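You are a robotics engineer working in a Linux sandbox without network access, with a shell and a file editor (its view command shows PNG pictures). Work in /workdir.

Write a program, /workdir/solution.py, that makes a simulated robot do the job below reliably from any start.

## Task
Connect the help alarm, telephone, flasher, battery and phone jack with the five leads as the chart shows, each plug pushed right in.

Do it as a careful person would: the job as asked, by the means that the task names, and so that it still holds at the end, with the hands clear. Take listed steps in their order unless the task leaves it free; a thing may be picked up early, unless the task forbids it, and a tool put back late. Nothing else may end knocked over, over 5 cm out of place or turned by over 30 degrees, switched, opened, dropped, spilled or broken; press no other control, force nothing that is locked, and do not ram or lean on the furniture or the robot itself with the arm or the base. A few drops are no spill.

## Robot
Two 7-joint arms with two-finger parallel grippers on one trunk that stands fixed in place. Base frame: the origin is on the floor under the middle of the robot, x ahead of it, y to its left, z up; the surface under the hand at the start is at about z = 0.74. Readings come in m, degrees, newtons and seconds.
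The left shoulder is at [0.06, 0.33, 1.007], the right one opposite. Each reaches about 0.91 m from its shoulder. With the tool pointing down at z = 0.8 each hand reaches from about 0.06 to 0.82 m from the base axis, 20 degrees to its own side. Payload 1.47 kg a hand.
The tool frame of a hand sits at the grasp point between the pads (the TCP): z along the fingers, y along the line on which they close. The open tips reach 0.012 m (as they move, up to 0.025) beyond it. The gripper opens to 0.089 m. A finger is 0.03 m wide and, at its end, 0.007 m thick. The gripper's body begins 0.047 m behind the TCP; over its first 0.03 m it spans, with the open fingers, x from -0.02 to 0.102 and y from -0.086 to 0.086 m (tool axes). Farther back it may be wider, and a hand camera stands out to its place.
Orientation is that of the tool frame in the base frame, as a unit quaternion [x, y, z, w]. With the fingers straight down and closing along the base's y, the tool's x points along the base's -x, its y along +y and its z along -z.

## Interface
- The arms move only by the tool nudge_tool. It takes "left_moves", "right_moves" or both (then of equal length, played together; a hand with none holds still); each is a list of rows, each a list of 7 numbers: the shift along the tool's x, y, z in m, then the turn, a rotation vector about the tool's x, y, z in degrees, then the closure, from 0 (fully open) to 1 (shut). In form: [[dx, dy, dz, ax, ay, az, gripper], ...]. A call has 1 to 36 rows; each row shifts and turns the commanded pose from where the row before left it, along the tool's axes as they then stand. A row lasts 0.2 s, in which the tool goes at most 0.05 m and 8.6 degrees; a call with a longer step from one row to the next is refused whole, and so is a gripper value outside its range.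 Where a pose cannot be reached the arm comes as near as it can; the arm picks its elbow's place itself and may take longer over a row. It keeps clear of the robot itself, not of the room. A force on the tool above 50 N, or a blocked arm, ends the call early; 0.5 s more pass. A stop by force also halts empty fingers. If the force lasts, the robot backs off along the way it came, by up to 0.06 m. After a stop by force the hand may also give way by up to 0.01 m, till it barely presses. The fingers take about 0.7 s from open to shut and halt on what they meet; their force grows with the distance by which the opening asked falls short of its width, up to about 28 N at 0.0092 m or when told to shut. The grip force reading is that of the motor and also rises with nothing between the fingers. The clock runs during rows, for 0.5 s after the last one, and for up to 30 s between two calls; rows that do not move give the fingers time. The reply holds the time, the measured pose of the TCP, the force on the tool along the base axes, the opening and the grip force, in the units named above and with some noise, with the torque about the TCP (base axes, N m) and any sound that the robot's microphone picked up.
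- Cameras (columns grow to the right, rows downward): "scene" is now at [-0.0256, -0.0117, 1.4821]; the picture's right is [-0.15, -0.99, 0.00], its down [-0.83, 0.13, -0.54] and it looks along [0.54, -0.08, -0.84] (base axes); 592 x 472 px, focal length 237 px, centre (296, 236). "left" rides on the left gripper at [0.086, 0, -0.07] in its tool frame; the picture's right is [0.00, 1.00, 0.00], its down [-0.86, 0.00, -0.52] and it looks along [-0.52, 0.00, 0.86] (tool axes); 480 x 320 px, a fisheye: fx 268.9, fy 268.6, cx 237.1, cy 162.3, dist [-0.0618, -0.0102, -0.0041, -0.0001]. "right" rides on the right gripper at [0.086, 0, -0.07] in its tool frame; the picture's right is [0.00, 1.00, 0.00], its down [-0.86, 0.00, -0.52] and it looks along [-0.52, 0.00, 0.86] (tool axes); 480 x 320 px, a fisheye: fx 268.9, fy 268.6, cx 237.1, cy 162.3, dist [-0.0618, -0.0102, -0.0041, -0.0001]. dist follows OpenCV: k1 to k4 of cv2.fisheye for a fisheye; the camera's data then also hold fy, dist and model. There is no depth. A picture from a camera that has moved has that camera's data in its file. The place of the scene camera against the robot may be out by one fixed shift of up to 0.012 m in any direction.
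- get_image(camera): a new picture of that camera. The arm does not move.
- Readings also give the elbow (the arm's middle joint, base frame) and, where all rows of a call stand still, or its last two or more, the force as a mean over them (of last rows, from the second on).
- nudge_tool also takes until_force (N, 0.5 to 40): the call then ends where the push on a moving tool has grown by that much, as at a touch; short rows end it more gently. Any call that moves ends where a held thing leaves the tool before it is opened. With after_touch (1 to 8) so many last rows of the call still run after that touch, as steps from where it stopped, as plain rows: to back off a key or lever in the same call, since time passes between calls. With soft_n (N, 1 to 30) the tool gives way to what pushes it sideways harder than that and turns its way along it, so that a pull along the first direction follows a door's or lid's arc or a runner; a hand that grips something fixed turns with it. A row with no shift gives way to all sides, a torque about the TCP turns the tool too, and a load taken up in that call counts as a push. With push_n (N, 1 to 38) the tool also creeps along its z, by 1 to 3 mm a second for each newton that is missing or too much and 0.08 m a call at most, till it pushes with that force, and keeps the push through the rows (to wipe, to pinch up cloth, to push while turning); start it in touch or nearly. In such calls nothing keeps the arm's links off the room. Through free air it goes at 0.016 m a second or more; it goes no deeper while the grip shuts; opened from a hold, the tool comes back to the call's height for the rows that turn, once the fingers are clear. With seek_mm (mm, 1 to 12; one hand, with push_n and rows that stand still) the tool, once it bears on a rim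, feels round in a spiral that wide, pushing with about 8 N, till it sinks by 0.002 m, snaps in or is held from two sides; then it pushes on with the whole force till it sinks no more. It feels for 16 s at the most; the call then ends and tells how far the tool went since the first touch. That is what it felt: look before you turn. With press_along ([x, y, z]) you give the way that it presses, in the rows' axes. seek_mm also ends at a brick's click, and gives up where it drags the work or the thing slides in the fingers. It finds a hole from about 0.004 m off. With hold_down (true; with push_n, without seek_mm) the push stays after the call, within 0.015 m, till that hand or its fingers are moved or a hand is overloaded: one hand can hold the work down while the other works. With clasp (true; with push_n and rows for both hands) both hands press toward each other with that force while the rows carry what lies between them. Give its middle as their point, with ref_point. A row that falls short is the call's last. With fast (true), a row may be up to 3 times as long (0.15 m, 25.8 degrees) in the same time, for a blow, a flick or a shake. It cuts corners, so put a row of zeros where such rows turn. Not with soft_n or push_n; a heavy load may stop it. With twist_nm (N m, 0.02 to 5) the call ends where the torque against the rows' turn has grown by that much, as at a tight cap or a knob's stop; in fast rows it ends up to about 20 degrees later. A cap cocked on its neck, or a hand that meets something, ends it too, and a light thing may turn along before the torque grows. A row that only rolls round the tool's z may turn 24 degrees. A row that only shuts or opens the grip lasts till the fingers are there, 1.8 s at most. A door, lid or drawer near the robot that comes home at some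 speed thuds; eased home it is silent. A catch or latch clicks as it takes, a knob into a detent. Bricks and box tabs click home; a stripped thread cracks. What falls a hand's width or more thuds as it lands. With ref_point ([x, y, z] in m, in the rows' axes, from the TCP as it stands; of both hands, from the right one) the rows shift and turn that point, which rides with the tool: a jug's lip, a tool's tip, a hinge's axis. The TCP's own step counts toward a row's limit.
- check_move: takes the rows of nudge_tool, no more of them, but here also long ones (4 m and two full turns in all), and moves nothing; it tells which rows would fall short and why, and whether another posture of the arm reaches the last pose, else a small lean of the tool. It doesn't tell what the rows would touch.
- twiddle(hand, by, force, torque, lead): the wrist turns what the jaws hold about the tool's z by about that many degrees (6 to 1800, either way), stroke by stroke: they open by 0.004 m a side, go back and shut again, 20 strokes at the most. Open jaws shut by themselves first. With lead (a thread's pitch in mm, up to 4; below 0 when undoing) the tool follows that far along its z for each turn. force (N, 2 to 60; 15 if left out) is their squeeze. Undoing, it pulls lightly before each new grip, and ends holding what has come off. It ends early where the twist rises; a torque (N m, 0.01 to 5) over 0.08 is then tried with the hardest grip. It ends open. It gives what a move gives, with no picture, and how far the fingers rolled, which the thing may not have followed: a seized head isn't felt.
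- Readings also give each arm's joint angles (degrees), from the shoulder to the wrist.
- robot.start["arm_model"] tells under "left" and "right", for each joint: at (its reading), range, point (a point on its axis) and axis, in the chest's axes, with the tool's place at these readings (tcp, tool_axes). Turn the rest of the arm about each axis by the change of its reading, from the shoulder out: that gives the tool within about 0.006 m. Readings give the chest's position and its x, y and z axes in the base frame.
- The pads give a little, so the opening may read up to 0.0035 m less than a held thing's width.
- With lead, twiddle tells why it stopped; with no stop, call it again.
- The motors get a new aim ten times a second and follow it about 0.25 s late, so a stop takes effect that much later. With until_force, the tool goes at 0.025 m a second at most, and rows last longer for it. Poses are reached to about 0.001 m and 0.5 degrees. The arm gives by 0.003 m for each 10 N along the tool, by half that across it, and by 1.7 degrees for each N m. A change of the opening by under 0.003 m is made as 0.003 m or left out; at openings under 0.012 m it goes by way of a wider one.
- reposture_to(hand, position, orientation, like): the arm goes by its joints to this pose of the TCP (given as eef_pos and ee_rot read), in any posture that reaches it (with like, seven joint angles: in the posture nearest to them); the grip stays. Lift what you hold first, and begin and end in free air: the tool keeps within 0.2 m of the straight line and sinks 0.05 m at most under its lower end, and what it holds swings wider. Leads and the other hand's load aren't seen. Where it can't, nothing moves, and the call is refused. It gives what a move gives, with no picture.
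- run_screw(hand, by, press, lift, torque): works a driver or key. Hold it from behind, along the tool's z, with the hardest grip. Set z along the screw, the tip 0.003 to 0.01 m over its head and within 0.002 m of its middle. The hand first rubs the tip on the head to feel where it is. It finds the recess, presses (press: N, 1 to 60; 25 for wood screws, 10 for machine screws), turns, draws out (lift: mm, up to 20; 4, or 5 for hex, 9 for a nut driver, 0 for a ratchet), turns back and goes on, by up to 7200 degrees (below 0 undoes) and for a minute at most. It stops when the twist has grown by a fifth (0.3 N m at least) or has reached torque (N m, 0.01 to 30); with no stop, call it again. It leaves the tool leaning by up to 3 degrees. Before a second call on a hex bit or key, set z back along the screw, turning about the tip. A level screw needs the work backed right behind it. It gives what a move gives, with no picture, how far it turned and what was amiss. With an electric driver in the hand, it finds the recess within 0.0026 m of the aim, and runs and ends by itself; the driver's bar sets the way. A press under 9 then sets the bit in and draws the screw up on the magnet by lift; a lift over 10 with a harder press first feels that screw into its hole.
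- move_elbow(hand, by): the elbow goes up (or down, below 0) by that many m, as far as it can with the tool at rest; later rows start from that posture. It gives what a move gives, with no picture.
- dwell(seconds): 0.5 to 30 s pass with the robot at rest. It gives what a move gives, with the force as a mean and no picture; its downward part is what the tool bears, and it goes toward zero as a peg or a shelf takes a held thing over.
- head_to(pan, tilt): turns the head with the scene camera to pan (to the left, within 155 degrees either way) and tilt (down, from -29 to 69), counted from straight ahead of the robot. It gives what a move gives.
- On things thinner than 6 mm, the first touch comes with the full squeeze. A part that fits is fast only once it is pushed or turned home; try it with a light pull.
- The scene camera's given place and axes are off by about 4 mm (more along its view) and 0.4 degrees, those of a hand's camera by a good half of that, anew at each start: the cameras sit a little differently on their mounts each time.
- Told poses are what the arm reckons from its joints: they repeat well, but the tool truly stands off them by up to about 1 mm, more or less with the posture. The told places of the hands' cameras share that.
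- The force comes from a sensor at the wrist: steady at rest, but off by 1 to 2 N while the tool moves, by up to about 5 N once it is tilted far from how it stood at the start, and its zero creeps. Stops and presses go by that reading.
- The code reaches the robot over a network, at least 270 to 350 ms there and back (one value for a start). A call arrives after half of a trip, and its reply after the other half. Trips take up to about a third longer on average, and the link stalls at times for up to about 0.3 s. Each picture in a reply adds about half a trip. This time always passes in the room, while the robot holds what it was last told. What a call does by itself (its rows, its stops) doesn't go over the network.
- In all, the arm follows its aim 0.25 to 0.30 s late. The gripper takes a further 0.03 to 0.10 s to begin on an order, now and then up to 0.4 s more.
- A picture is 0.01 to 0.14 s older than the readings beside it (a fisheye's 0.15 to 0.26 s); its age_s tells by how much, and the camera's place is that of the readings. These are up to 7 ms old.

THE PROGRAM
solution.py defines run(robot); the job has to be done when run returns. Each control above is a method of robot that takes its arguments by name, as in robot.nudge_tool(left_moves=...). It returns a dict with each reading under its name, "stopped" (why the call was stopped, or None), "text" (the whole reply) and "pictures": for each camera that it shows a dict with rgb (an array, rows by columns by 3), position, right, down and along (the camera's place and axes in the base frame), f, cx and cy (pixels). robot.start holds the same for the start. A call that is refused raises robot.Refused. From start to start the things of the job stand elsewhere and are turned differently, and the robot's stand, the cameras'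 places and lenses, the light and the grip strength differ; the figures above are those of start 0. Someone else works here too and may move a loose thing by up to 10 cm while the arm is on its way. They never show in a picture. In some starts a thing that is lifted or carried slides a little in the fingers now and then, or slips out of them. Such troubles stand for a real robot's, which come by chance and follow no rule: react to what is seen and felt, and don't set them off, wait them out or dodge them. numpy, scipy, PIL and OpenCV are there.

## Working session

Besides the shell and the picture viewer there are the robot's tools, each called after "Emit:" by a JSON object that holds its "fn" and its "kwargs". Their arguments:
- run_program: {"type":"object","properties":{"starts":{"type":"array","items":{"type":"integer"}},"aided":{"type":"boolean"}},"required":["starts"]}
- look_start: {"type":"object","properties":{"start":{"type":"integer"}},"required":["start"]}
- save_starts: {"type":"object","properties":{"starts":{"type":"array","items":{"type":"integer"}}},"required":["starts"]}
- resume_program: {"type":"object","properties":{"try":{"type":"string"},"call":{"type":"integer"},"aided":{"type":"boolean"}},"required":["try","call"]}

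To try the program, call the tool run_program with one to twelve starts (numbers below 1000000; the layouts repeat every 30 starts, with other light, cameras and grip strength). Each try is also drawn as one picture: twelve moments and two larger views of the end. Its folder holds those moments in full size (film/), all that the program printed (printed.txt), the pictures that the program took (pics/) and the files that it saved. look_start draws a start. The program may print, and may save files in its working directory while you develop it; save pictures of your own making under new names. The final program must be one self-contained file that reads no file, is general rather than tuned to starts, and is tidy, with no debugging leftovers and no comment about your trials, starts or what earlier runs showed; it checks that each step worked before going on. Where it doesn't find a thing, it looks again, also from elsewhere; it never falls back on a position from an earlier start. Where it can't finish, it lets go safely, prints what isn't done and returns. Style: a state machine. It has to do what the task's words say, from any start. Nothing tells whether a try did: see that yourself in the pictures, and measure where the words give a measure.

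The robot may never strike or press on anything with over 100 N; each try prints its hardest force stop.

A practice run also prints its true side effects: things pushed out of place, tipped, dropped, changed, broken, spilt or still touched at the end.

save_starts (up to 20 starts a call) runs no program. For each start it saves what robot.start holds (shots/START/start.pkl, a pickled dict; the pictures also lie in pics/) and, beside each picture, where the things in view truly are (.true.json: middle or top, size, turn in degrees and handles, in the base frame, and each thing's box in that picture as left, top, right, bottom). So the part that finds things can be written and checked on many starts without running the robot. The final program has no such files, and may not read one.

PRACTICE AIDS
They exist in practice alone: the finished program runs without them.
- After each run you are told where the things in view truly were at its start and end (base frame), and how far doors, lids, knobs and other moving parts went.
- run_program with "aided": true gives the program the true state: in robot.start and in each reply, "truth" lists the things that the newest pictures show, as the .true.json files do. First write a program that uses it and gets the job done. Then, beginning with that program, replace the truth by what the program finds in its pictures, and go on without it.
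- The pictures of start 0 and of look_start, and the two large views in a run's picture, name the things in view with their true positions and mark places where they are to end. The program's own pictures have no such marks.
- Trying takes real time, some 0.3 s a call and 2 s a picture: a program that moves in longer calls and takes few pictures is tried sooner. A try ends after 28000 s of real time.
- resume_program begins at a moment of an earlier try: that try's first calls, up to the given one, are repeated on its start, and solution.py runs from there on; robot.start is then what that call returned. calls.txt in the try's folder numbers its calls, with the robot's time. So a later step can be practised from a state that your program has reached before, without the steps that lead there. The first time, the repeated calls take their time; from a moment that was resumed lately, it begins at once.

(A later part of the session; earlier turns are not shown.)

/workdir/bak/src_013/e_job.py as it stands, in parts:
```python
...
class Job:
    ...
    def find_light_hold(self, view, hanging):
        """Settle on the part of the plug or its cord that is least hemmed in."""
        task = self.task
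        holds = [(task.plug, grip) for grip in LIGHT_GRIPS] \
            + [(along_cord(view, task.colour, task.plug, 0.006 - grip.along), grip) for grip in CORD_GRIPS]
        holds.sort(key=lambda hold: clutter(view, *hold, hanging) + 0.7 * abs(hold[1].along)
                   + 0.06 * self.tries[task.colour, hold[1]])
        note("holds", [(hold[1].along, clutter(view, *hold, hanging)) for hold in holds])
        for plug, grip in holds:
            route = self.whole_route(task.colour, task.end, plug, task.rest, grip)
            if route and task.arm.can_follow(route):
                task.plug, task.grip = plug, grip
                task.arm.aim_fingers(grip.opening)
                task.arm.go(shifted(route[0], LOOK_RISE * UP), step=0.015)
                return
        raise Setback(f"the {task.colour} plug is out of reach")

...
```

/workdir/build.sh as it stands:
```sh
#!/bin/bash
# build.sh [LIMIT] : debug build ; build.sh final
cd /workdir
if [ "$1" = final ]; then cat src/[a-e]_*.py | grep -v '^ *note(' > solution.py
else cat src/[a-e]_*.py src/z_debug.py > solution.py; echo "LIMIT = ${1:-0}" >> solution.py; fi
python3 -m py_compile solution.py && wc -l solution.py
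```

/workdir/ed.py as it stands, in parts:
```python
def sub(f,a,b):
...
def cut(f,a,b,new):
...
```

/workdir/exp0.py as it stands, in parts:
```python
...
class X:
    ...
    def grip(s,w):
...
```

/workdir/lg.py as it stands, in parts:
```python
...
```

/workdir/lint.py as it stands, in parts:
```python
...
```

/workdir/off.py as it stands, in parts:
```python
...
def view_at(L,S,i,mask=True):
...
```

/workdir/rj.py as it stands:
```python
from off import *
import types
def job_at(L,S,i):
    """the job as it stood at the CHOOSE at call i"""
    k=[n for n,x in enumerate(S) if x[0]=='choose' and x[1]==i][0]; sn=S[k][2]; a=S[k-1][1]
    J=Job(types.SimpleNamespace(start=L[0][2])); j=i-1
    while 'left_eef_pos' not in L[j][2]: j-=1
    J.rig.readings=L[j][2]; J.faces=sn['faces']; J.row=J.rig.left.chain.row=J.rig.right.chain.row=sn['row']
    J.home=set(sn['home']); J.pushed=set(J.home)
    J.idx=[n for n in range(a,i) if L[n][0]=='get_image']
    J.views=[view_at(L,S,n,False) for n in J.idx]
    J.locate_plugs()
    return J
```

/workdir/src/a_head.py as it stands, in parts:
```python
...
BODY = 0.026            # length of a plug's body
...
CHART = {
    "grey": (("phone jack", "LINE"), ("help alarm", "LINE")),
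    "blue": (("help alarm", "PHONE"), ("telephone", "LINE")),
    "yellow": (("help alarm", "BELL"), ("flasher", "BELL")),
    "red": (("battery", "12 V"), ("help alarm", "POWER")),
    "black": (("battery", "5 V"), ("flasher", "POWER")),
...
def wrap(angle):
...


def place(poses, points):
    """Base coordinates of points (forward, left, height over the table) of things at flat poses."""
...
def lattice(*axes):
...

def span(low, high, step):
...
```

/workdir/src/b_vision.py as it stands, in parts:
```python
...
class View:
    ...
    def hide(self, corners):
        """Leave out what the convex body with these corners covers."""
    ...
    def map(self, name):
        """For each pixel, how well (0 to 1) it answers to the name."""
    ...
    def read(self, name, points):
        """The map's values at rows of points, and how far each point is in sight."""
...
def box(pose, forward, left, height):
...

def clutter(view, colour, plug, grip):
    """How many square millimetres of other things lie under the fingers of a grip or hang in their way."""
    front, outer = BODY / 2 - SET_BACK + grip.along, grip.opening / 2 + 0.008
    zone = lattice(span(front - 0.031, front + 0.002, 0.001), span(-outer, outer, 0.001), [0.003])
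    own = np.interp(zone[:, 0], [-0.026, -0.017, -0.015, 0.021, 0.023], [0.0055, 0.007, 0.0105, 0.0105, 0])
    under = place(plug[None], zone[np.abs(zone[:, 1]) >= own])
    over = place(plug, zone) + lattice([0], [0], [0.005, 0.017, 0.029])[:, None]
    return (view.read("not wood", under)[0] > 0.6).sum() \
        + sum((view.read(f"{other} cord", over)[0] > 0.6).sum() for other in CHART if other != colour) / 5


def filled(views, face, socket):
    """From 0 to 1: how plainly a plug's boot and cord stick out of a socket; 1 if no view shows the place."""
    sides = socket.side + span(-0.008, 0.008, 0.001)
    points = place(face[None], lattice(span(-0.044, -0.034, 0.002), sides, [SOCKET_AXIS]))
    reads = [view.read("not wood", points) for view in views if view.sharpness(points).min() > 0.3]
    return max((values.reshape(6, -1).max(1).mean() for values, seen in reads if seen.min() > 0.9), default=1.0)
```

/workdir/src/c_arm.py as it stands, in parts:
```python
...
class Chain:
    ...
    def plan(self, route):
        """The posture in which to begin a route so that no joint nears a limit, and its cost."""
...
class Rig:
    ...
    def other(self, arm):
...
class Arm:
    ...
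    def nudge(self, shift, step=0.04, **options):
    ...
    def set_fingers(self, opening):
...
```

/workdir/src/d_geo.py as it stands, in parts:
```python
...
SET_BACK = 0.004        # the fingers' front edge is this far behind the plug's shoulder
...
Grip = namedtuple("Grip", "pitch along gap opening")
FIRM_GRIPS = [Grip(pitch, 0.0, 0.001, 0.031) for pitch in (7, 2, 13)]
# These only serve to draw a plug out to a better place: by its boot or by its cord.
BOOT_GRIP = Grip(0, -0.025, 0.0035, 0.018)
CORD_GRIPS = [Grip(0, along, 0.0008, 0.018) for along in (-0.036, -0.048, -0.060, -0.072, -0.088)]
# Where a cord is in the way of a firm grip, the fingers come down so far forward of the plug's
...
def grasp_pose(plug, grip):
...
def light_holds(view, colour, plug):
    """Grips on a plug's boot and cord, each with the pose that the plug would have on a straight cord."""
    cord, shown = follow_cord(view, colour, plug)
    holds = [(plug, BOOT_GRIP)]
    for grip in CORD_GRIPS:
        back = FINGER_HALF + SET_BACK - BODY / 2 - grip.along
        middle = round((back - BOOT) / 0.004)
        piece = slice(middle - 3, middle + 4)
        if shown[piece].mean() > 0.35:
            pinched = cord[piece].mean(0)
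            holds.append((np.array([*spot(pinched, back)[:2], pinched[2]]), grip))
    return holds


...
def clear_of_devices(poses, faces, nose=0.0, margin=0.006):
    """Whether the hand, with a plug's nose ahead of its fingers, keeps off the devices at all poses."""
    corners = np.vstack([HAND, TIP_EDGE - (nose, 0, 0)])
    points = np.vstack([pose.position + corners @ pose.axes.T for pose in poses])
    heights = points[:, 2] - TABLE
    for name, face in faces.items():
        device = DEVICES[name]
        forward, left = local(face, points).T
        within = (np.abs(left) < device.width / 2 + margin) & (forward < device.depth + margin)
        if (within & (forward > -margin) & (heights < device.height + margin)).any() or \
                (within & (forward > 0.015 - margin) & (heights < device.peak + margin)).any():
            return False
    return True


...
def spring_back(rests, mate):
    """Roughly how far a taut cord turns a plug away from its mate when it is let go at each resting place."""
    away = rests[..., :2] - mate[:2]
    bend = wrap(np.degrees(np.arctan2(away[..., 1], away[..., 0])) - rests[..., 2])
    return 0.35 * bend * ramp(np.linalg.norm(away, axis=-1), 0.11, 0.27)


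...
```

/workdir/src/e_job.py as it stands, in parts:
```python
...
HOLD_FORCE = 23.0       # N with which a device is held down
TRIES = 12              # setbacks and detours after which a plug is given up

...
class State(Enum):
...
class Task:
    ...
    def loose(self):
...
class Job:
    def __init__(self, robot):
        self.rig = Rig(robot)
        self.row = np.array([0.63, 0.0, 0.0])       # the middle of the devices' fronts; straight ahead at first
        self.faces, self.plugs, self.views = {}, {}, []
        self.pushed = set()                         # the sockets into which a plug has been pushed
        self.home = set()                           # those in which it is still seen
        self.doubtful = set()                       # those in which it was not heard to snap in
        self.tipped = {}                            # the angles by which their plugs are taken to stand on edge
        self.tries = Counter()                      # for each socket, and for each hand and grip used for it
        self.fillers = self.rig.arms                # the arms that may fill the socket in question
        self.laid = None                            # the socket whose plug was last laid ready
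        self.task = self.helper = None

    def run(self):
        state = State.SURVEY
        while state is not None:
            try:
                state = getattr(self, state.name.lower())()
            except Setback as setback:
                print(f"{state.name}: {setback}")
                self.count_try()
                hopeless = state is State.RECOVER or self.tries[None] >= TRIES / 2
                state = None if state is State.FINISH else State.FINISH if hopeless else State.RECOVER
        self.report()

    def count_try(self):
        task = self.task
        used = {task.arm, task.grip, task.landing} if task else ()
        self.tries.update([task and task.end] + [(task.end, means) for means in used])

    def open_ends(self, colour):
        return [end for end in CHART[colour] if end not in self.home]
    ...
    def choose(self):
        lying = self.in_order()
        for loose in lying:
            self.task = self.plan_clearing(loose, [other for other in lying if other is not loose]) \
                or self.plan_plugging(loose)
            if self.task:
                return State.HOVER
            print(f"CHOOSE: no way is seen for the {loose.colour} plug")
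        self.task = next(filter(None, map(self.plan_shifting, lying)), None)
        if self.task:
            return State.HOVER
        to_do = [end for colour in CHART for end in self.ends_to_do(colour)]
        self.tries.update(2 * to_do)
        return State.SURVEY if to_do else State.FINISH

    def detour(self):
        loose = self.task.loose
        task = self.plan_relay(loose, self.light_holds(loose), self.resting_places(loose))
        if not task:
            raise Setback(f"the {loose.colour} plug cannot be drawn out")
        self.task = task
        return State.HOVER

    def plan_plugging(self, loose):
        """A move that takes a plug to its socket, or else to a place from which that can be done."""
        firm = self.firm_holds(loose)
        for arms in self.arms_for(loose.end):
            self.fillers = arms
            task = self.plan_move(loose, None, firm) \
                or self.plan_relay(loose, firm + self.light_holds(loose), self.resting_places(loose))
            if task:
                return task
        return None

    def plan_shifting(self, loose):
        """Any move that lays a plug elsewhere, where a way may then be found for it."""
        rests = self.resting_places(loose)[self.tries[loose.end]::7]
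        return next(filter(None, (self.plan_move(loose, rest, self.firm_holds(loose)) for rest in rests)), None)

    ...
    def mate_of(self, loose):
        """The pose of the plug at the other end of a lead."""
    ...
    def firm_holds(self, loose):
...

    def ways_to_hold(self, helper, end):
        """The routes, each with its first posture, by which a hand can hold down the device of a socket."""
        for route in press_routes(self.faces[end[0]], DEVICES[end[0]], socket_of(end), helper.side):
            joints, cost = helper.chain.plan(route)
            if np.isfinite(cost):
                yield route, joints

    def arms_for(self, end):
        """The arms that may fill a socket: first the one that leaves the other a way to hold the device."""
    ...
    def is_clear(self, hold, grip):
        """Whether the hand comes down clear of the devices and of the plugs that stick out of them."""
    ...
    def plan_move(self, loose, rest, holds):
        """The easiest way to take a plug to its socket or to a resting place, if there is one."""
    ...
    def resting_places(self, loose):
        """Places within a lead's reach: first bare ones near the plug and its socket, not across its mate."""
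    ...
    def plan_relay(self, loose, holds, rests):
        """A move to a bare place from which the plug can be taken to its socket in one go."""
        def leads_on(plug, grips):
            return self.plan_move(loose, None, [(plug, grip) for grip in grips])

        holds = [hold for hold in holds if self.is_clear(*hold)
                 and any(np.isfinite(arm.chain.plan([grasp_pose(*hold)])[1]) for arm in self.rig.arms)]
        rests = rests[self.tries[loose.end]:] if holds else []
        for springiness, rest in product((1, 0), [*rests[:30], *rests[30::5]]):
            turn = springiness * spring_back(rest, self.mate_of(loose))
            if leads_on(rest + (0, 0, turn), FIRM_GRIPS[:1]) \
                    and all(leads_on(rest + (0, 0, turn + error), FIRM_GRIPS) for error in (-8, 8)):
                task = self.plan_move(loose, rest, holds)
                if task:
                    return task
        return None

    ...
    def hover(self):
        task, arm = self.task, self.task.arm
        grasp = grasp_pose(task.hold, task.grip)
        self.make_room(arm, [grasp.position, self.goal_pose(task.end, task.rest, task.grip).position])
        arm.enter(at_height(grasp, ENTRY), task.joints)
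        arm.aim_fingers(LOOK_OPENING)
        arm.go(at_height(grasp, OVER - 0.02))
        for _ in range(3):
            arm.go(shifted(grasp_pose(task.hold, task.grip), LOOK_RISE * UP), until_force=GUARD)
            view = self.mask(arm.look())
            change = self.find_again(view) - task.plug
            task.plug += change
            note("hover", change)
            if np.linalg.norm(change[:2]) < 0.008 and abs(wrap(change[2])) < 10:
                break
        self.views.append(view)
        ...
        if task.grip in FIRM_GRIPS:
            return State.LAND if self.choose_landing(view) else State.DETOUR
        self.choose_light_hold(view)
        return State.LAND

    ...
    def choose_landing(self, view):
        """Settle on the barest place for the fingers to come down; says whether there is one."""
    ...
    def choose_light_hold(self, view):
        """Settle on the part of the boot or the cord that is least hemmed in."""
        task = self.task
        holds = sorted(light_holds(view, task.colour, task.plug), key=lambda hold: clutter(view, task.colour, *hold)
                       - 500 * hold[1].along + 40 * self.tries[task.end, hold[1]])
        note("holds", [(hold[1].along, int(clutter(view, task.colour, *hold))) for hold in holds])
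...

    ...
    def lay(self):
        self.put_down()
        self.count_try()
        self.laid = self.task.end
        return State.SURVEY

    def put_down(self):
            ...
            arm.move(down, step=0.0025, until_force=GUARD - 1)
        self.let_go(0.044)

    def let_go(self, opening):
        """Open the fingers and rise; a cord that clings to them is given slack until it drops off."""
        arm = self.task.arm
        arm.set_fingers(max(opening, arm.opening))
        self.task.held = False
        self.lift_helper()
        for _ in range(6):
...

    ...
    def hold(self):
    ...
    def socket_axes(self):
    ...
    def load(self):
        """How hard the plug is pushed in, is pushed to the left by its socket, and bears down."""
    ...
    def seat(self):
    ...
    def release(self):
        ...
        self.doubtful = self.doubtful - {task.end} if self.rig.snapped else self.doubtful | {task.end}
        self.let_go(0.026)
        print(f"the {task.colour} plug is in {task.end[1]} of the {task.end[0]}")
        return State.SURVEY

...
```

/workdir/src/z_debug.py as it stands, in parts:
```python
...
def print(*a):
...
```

View /workdir/v/a.png

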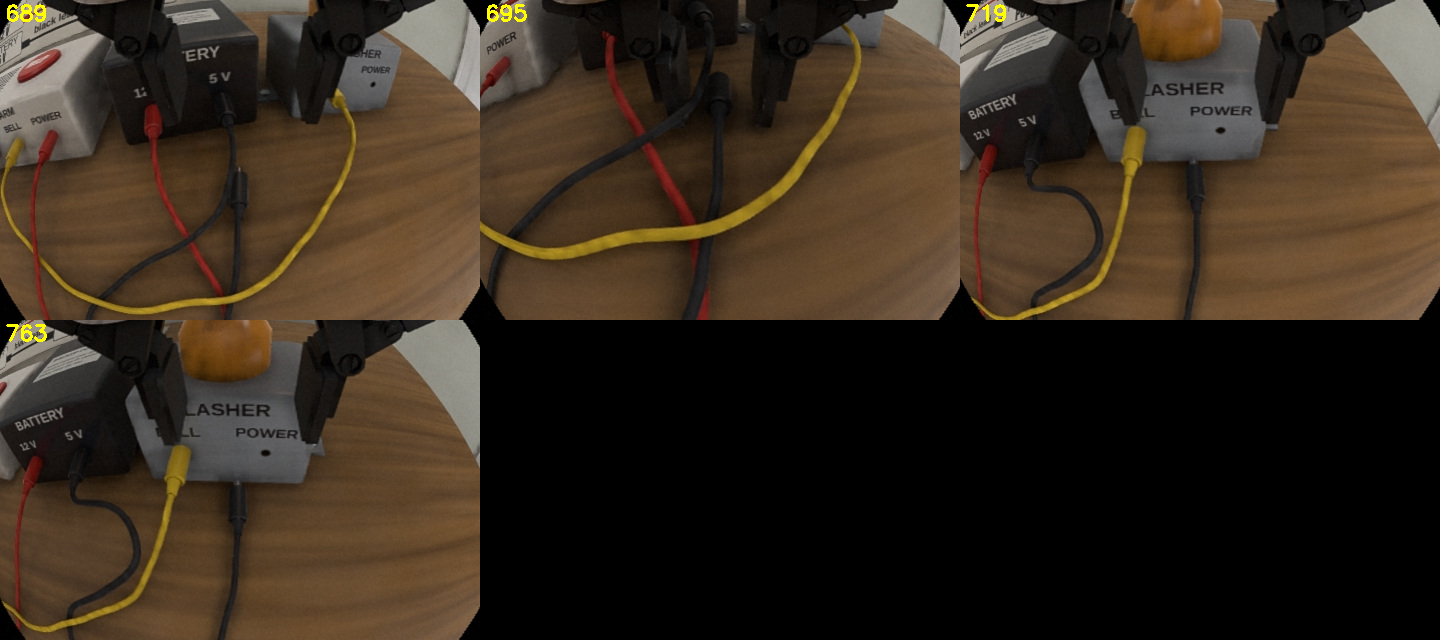

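```bash
cd /workdir; cat > p1.py <<'EOF'
from ed import *
cut(B,'def clutter(view','def filled(','''def clutter(view, colour, plug, grip):
    """How many square millimetres of other things lie under the fingers of a grip or hang in their way.

    To fingers that stay high, little matters but a cord that would pass between them.
    """
    front, outer = BODY / 2 - SET_BACK + grip.along, grip.opening / 2 + 0.008
    zone = lattice(span(front - 0.031, front + 0.002, 0.001), span(-outer, outer, 0.001), [0.003])
    own = np.interp(zone[:, 0], [-0.026, -0.017, -0.015, 0.021, 0.023], [0.0055, 0.007, 0.0105, 0.0105, 0])
    under = (view.read("not wood", place(plug[None], zone[np.abs(zone[:, 1]) >= own]))[0] > 0.6).sum()
    levels = place(plug, zone) + lattice([0], [0], [0.005, 0.017, 0.029])[:, None]
    over = sum((view.read(f"{other} cord", levels)[0] > 0.6).sum(0) for other in CHART if other != colour) / 5
    if grip in HIGH_GRIPS:
        return 0.1 * (under + over.sum()) + 4 * over[np.abs(zone[:, 1]) < 0.005].sum()
    return under + over.sum()


''')
sub(D,'''# These only serve to draw a plug out to a better place: by its boot or by its cord.
BOOT_GRIP = Grip(0, -0.025, 0.0035, 0.018)
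''','''# These only serve to draw a plug out to a better place: by its boot or body, with the
# finger tips above any cords that lie there, or by its own cord.
HIGH_GRIPS = [Grip(0, -0.025, 0.0035, 0.018), Grip(0, 0.0, 0.0038, 0.022), Grip(0, 0.020, 0.0038, 0.022)]
''')
sub(D,'''    """Grips on a plug's boot and cord, each''','''    """Grips that can draw a plug out, each''')
sub(D,"holds = [(plug, BOOT_GRIP)]","holds = [(plug, grip) for grip in HIGH_GRIPS]")
sub(D,"(forward > 0.015 - margin)","(forward > 0.010 - margin)")
EOF
cat ed.py; python3 p1.py; grep -n BOOT_GRIP src/*.py
cat > ev21.py <<'EOF'
from off import *
import re
clean={c:[] for c in CHART}
for s in (121,124,126,128,129,139,146,147):
    L,S=load(27,s)
    for k,x in enumerate(S[:-1]):
        if x[0]!='hover' or S[k+1][0] not in('land','detour'): continue
        t=S[k+1][2]['task']; i=S[k+1][1]-1
        if L[i][0]!='get_image' or tuple(x[2]['task']['grip'])[1]!=0: continue
        v=view_at(L,S,i); v.hide(box(t['plug'], [BODY / 2, 0.030], [-0.008, 0.008], [0.001, 0.012]))
        c=[int(clutter(v,t['colour'],t['plug'],g)) for g in FIRM_GRIPS[:1]+HIGH_GRIPS]
        if c[0]<20: clean[t['colour']].append(c[1:])
        else: print(s,t['arm'][0],i,t['colour'],S[k+1][0],c)
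for c,v in clean.items(): print(c,np.percentile(v,[50,90,100],axis=0).round().tolist())
EOF
python3 ev21.py
```

```text
def sub(f,a,b):
    s=open(f).read(); assert s.count(a)==1,(f,a,s.count(a)); open(f,'w').write(s.replace(a,b))
def cut(f,a,b,new):
    s=open(f).read(); assert s.count(a)==1,(f,a,s.count(a)); i=s.index(a); j=s.index(b,i) if b else len(s); open(f,'w').write(s[:i]+new+s[j:])
A,B,C,D,E,Z=['/workdir/src/'+x+'.py' for x in ('a_head','b_vision','c_arm','d_geo','e_job','z_debug')]
121 r 83 black land [83, 47, 8, 0]
121 r 101 black land [72, 52, 7, 0]
121 r 119 black land [59, 48, 6, 0]
121 r 137 black land [53, 46, 6, 0]
121 r 155 black land [58, 83, 6, 0]
121 r 173 black land [52, 71, 4, 0]
121 r 194 yellow detour [194, 27, 18, 59]
121 r 227 yellow detour [308, 35, 23, 69]
121 r 255 yellow detour [340, 23, 26, 69]
121 l 276 yellow detour [317, 24, 24, 77]
121 r 367 red land [45, 115, 1, 0]
121 r 555 grey detour [328, 19, 12, 4]
121 r 570 black detour [383, 6, 27, 10]
121 l 595 grey detour [321, 17, 15, 7]
121 l 607 grey detour [334, 21, 17, 7]
121 r 659 black land [140, 2, 11, 1]
121 r 674 black land [123, 6, 11, 1]
121 r 689 black land [118, 6, 10, 1]
121 r 735 grey detour [319, 16, 14, 6]
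121 r 795 grey detour [349, 21, 20, 13]
121 r 809 grey detour [328, 18, 15, 8]
121 l 828 grey detour [326, 16, 15, 7]
121 l 840 grey detour [321, 20, 17, 9]
121 r 853 grey detour [339, 21, 14, 4]
121 l 866 grey land [340, 18, 20, 15]
124 r 87 black land [255, 59, 24, 8]
124 l 209 yellow detour [373, 131, 33, 44]
124 l 232 yellow detour [398, 128, 35, 54]
124 l 255 yellow detour [431, 108, 32, 28]
124 l 278 yellow detour [326, 137, 26, 19]
124 l 301 yellow land [287, 121, 18, 19]
124 r 345 black detour [232, 2, 14, 50]
124 l 550 blue detour [66, 218, 126, 96]
124 l 576 blue detour [316, 30, 31, 31]
124 l 596 blue detour [312, 29, 31, 30]
124 l 616 blue detour [322, 30, 32, 31]
124 l 636 blue detour [318, 29, 30, 30]
124 l 662 blue land [74, 165, 141, 25]
126 r 309 grey land [304, 36, 22, 1]
126 r 329 grey land [261, 48, 22, 0]
126 r 393 yellow detour [230, 9, 20, 60]
128 r 86 black land [275, 55, 23, 7]
128 l 399 blue land [413, 56, 29, 4]
128 r 445 grey detour [161, 315, 209, 68]
128 l 503 grey land [178, 93, 12, 0]
128 r 528 grey land [99, 0, 8, 24]
128 r 550 grey land [151, 0, 8, 18]
129 l 355 blue land [287, 85, 85, 0]
139 r 99 yellow detour [171, 9, 16, 32]
146 r 21 grey land [327, 21, 30, 24]
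146 r 235 black land [47, 14, 0, 0]
146 l 418 red detour [261, 35, 22, 56]
146 l 440 red detour [180, 24, 18, 46]
147 l 129 red land [274, 5, 25, 41]
147 l 149 red land [238, 4, 23, 41]
147 r 171 black land [270, 197, 19, 0]
147 r 196 black land [207, 175, 13, 0]
147 r 221 red land [329, 35, 28, 25]
grey [[0.0, 0.0, 0.0], [0.0, 0.0, 0.0], [5.0, 5.0, 3.0]]
blue [[0.0, 0.0, 0.0], [0.0, 0.0, 0.0], [0.0, 0.0, 0.0]]
yellow [[0.0, 0.0, 0.0], [0.0, 0.0, 0.0], [0.0, 0.0, 0.0]]
red [[0.0, 0.0, 0.0], [17.0, 0.0, 0.0], [68.0, 0.0, 0.0]]
black [[0.0, 0.0, 0.0], [0.0, 0.0, 0.0], [144.0, 0.0, 35.0]]
```

```bash
cd /workdir; cat > p2.py <<'EOF'
from ed import *
sub(E,"TRIES = 12  ","TRIES = 20  ")
sub(E,"self.tries[None] >= TRIES / 2","self.tries[None] >= TRIES / 3")
sub(E,'''        self.fillers = self.rig.arms                #''','''        self.failures = Counter()                   # for each socket, since its plug was last put down
        self.fillers = self.rig.arms                #''')
sub(E,'''        self.tries.update([task and task.end] + [(task.end, means) for means in used])
''','''        self.tries.update([task and task.end] + [(task.end, means) for means in used])
        self.failures[task and task.end] += 1
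''')
sub(E,'''        self.put_down()
        self.count_try()
''','''        self.count_try()
        self.put_down()
''')
sub(E,'''        self.let_go(0.044)
''','''        self.let_go(0.044)
        self.failures[task.end] = 0
''')
sub(E,'''        self.task = next(filter(None, map(self.plan_shifting, lying)), None)
''','''        self.task = next(filter(None, (self.plan_shifting(loose, self.firm_holds(loose)) for loose in lying)), None)
''')
sub(E,'''        loose = self.task.loose
        task = self.plan_relay(loose, self.light_holds(loose), self.resting_places(loose))
''','''        loose, holds = self.task.loose, self.light_holds(self.task.loose)
        task = self.plan_relay(loose, holds, self.resting_places(loose)) or self.plan_shifting(loose, holds)
''')
sub(E,'''        firm = self.firm_holds(loose)
        for arms in self.arms_for(loose.end):
            self.fillers = arms
            task = self.plan_move(loose, None, firm) \\
                or self.plan_relay(loose, firm + self.light_holds(loose), self.resting_places(loose))
''','''        firm = self.firm_holds(loose)
        on_the_spot = lattice(*loose.plug[:2], loose.seat[2] + np.array([-28, -40]))
        for arms in self.arms_for(loose.end):
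            self.fillers = arms
            task = self.plan_move(loose, None, firm) \\
                or self.plan_relay(loose, firm + self.light_holds(loose), [*on_the_spot, *self.resting_places(loose)])
''')
sub(E,'''    def plan_shifting(self, loose):''','''    def plan_shifting(self, loose, holds):''')
sub(E,'''(self.plan_move(loose, rest, self.firm_holds(loose)) for rest in rests)''','''(self.plan_move(loose, rest, holds) for rest in rests)''')
sub(E,'''            return State.LAND if self.choose_landing(view) else State.DETOUR
''','''            hemmed_in = self.failures[task.end] % 4 >= 2 or not self.choose_landing(view)
            return State.DETOUR if hemmed_in else State.LAND
''')
sub(E,'''"""Settle on the part of the boot or the cord that is least hemmed in."""''','''"""Settle on the part of the plug or its cord that is least hemmed in."""''')
sub(E,"                       - 500 * hold[1].along + 40","                       + 500 * abs(hold[1].along) + 40")
sub(E,'''        self.let_go(0.026)
''','''        self.let_go(0.026, back=0.003)
''')
sub(E,'''    def let_go(self, opening):
        """Open the fingers and rise; a cord that clings to them is given slack until it drops off."""
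        arm = self.task.arm
        arm.set_fingers(max(opening, arm.opening))
        self.task.held = False
''','''    def let_go(self, opening, back=0.0):
        """Open the fingers, draw back and rise; a cord that clings to them is given slack until it drops off."""
        arm = self.task.arm
        arm.set_fingers(max(opening, arm.opening))
        self.task.held = False
        if back:
            arm.nudge(-back * self.socket_axes()[0])
''')
EOF
python3 p2.py; cat > ev22.py <<'EOF'
from rj import *
for a in sys.argv[1:]:
    r,s,cs=a.split(':'); L,S=load(r,s)
    for c in map(int,cs.split(',')):
        J=job_at(L,S,c); t0=time.time(); J.choose(); t=J.task
        show=lambda t: print(s,c,t.colour,t.end[0][:5],t.arm.name[0],t.grip[:2],t.plug.round(3),t.rest,t.rest is not None and round(float(spring_back(t.rest,J.mate_of(t.loose)))),'%.0fs'%(time.time()-t0))
        show(t)
        if t.colour=='grey':
            try: J.detour(); show(J.task)
            except Setback as e: print(e)
EOF
python3 ev22.py 27:121:488,509,551,565 27:128:372,441,471,500,524 27:146:17,42,64
```

```text
121 488 black flash r (7, 0.0) [ 0.521 -0.123 19.8  ] None False 0s
121 509 black flash r (7, 0.0) [ 0.521 -0.123 21.   ] None False 0s
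121 551 grey phone r (7, 0.0) [ 0.457  0.185 10.8  ] [  0.4573   0.185  -20.56  ] 1 1s
121 551 grey phone r (0, 0.0) [ 0.457  0.185 10.8  ] [  0.4492   0.2365 -20.56  ] 15 22s
121 565 grey phone r (7, 0.0) [ 0.463  0.186 15.5  ] [  0.4631   0.1864 -19.06  ] 0 1s
121 565 grey phone r (0, 0.0) [ 0.463  0.186 15.5  ] [  0.4349   0.2523 -19.06  ] 22 16s
128 372 grey phone r (2, 0.0) [ 0.472  0.211 13.2  ] [  0.4719   0.2113 -30.6   ] 8 2s
128 372 grey phone l (0, -0.088) [ 0.472  0.211 13.2  ] [0.4416 0.359  9.4   ] 38 15s
128 441 grey phone r (7, 0.0) [ 0.43   0.265 34.2  ] [  0.4819   0.1841 -19.62  ] 0 7s
128 441 grey phone r (0, -0.025) [ 0.43   0.265 34.2  ] [  0.4641   0.2017 -19.62  ] 4 13s
128 471 grey phone l (0, 0.02) [ 0.474  0.278 31.8  ] [  0.4787   0.2231 -18.84  ] 4 9s
128 471 grey phone l (0, -0.088) [ 0.474  0.278 31.8  ] [0.4416 0.3589 9.16  ] 35 22s
128 500 grey phone l (0, 0.02) [ 0.472  0.277 28.8  ] [  0.464    0.2004 -19.38  ] 3 7s
128 500 grey phone l (0, 0.02) [ 0.472  0.277 28.8  ] [  0.4789   0.2027 -19.38  ] 0 12s
128 524 grey phone l (13, 0.0) [ 0.369  0.183 30.7  ] [  0.3688   0.1831 -18.78  ] -35 1s
128 524 grey phone r (0, -0.025) [ 0.369  0.183 30.7  ] [  0.4671   0.2011 -18.78  ] 3 6s
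146 17 grey phone r (7, 0.0) [ 0.382  0.024 -3.7  ] [  0.3824   0.0237 -43.    ] 0 2s
146 17 grey phone l (0, -0.025) [ 0.382  0.024 -3.7  ] [ 0.4621  0.1066 25.    ] 8 6s
146 42 yellow help  r (7, 0.0) [  0.444  -0.372 -24.5  ] [ 0.4761 -0.3036 -2.44  ] 9 1s
146 64 yellow help  r (7, 0.0) [  0.444  -0.372 -25.4  ] [ 0.4758 -0.3036 -2.62  ] 9 1s
```

```bash
cd /workdir; cat > p3.py <<'EOF'
from ed import *
sub(D,"bend = wrap(np.degrees(np.arctan2(away[..., 1], away[..., 0])) - rests[..., 2])","bend = np.degrees(np.arctan2(away[..., 1], away[..., 0])) - rests[..., 2]")
sub(E,'''        rests = rests[self.tries[loose.end]:] if holds else []
''','''        holds = [hold for hold in holds if hold[1] not in CORD_GRIPS] or holds
        rests = rests[self.tries[loose.end]:] if holds else []
''')
EOF
python3 p3.py; sed -i 's/J=job_at(L,S,c); t0/J=job_at(L,S,c); J.tries["flasher","POWER"]=6; t0/' ev22.py; python3 ev22.py 27:121:488,509 27:128:372,471,524 27:129:396,419,439 27:147:482 27:139:164; python3 st12.py
```

```text
121 488 blue telep l (7, 0.0) [ 0.373  0.339 75.   ] [ 0.4412  0.2429 12.28  ] 24 1s
121 509 grey phone r (7, 0.0) [ 0.457  0.186 11.5  ] [  0.4573   0.1856 -19.32  ] 1 1s
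121 509 grey phone l (0, -0.06) [ 0.457  0.186 11.5  ] [0.4428 0.2945 8.68  ] 24 17s
128 372 grey phone r (2, 0.0) [ 0.472  0.211 13.2  ] [  0.4719   0.2113 -30.6   ] 8 2s
128 372 grey phone l (0, -0.088) [ 0.472  0.211 13.2  ] [0.4662 0.3023 9.4   ] 24 26s
128 471 grey phone l (0, 0.02) [ 0.474  0.278 31.8  ] [  0.4787   0.2231 -18.84  ] 4 9s
128 471 grey phone l (0, 0.02) [ 0.474  0.278 31.8  ] [  0.4554   0.1788 -18.84  ] 3 32s
128 524 grey phone l (13, 0.0) [ 0.369  0.183 30.7  ] [  0.3688   0.1831 -18.78  ] 36 9s
128 524 grey phone r (0, -0.025) [ 0.369  0.183 30.7  ] [  0.4671   0.2011 -18.78  ] 3 14s
129 396 grey help  l (7, 0.0) [  0.573   0.069 -87.   ] [ 0.6349  0.32   -7.4   ] -6 17s
129 396 grey help  l (0, -0.025) [  0.573   0.069 -87.   ] [ 0.6595  0.2765 -7.4   ] -8 26s
129 419 grey help  l (7, 0.0) [  0.614   0.075 -58.7  ] [ 0.6767  0.2945 -7.28  ] -2 14s
129 419 grey help  l (0, -0.025) [  0.614   0.075 -58.7  ] [ 0.6618  0.2964 -7.28  ] -4 22s
129 439 grey help  l (7, 0.0) [  0.604   0.14  -66.5  ] [ 0.6487  0.2988 -7.58  ] -6 12s
129 439 grey help  l (0, -0.025) [  0.604   0.14  -66.5  ] [ 0.6784  0.2948 -7.58  ] -1 25s
147 482 blue help  l (0, -0.025) [  0.354   0.421 -21.2  ] [ 0.4253  0.3737 17.64  ] -7 2s
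139 164 black batte r (0, -0.025) [ 0.605 -0.11  24.7  ] [  0.605   -0.1104 -39.76  ] 36 1s
1 00100000 00100000 gLI:L yBE:R(2,0)> yBE:R kPO:R k5 :R r12:R rPO:R bPH:L gLI:R> bLI:L 4s
2  00000000 gLI:L yBE:R kPO:R k5 :R r12:R rPO:R yBE:R bPH:L(2,0) bLI:L(13,0) gLI:L 3s
3  00000000 gLI:L yBE:R kPO:R k5 :R r12:R rPO:R yBE:R bPH:L bLI:L gLI:L 5s
4  00000000 yBE:R gLI:L yBE:R kPO:R r12:R k5 :R rPO:R bPH:L gLI:L> bLI:L> 5s
5  00000000 yBE:R r12:R yBE:R kPO:R k5 :R rPO:R gLI:L bPH:L> bLI:L gLI:L 6s
6  00000000 bLI:L yBE:R(0,0)> kPO:R k5 :R r12:R rPO:R bPH:R gLI:L gLI:R yBE:R 5s
11  00000000 yBE:R kPO:R k5 :R r12:R yBE:L rPO:L gLI:L bPH:L bLI:L> gLI:R(2,0)> 5s
19  00000000 yBE:R kPO:R k5 :R yBE:R> r12:R rPO:R gLI:L bPH:L bLI:L> gLI:L 4s
21  00000000 kPO:R k5 :R r12:R! rPO:R gLI:L yBE:R yBE:R bPH:L gLI:L> bLI:L 7s
26  00000000 gLI:R> bLI:L yBE:R> yBE:R kPO:R k5 :R r12:R rPO:L bPH:L gLI:L 5s
27  00000000 yBE:R kPO:R k5 :R r12:R gLI:L rPO:L yBE:R bPH:L(0,-25)> gLI:L> bLI:L 9s
28  00000000 r12:R yBE:R> yBE:R kPO:R(13,0) k5 :R rPO:R gLI:L bPH:L bLI:L gLI:L 10s
```

```bash
cd /workdir; cat > p4.py <<'EOF'
from ed import *
sub(E,'''        for arms in self.arms_for(loose.end):
            self.fillers = arms
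            task = self.plan_move(loose, None, firm) \\
                or self.plan_relay(loose, firm + self.light_holds(loose), [*on_the_spot, *self.resting_places(loose)])
''','''        on_the_spot = on_the_spot[np.abs(spring_back(on_the_spot, self.mate_of(loose))) < 12]
        for arms in self.arms_for(loose.end):
            self.fillers = arms
            task = self.plan_move(loose, None, firm) or self.plan_relay(loose, firm, on_the_spot) \\
                or self.plan_relay(loose, firm + self.light_holds(loose), self.resting_places(loose))
''')
sub(E,'''        rests = self.resting_places(loose)[self.tries[loose.end]::7]
''','''        rests, holds = self.resting_places(loose)[self.tries[loose.end]::7], self.usable(holds)
''')
sub(E,'''        holds = [hold for hold in holds if self.is_clear(*hold)
                 and any(np.isfinite(arm.chain.plan([grasp_pose(*hold)])[1]) for arm in self.rig.arms)]
        holds = [hold for hold in holds if hold[1] not in CORD_GRIPS] or holds
''','''        holds = self.usable(holds)
''')
sub(E,'''    def ways_to_hold(self''','''    def usable(self, holds):
        """The holds that a hand can get at; those on the cord count only if there is no other."""
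        holds = [hold for hold in holds if self.is_clear(*hold)
                 and any(np.isfinite(arm.chain.plan([grasp_pose(*hold)])[1]) for arm in self.rig.arms)]
        return [hold for hold in holds if hold[1] not in CORD_GRIPS] or holds

    def ways_to_hold(self''')
EOF
python3 p4.py; python3 ev22.py 27:121:509 27:128:524 27:139:164; ./build.sh final; python3 lint.py; ./build.sh 0; cat runs/027_start122/printed.txt | head -20
```

```text
121 509 grey phone r (7, 0.0) [ 0.457  0.186 11.5  ] [  0.4573   0.1856 -19.32  ] 1 1s
121 509 grey phone l (0, -0.025) [ 0.457  0.186 11.5  ] [ 0.4398  0.3143 36.68  ] 20 17s
128 524 grey phone r (7, 0.0) [ 0.369  0.183 30.7  ] [  0.4671   0.2011 -18.78  ] 3 6s
128 524 grey phone r (0, -0.025) [ 0.369  0.183 30.7  ] [  0.4671   0.2011 -18.78  ] 3 11s
139 164 black batte r (0, -0.025) [ 0.605 -0.11  24.7  ] [ 0.5535 -0.1767 16.24  ] 13 1s
1867 solution.py
1949 solution.py
home 10 calls 400 real 2556
```

```bash
cd /workdir; cp -r src bak/src_028
```

```text
(no output)
```

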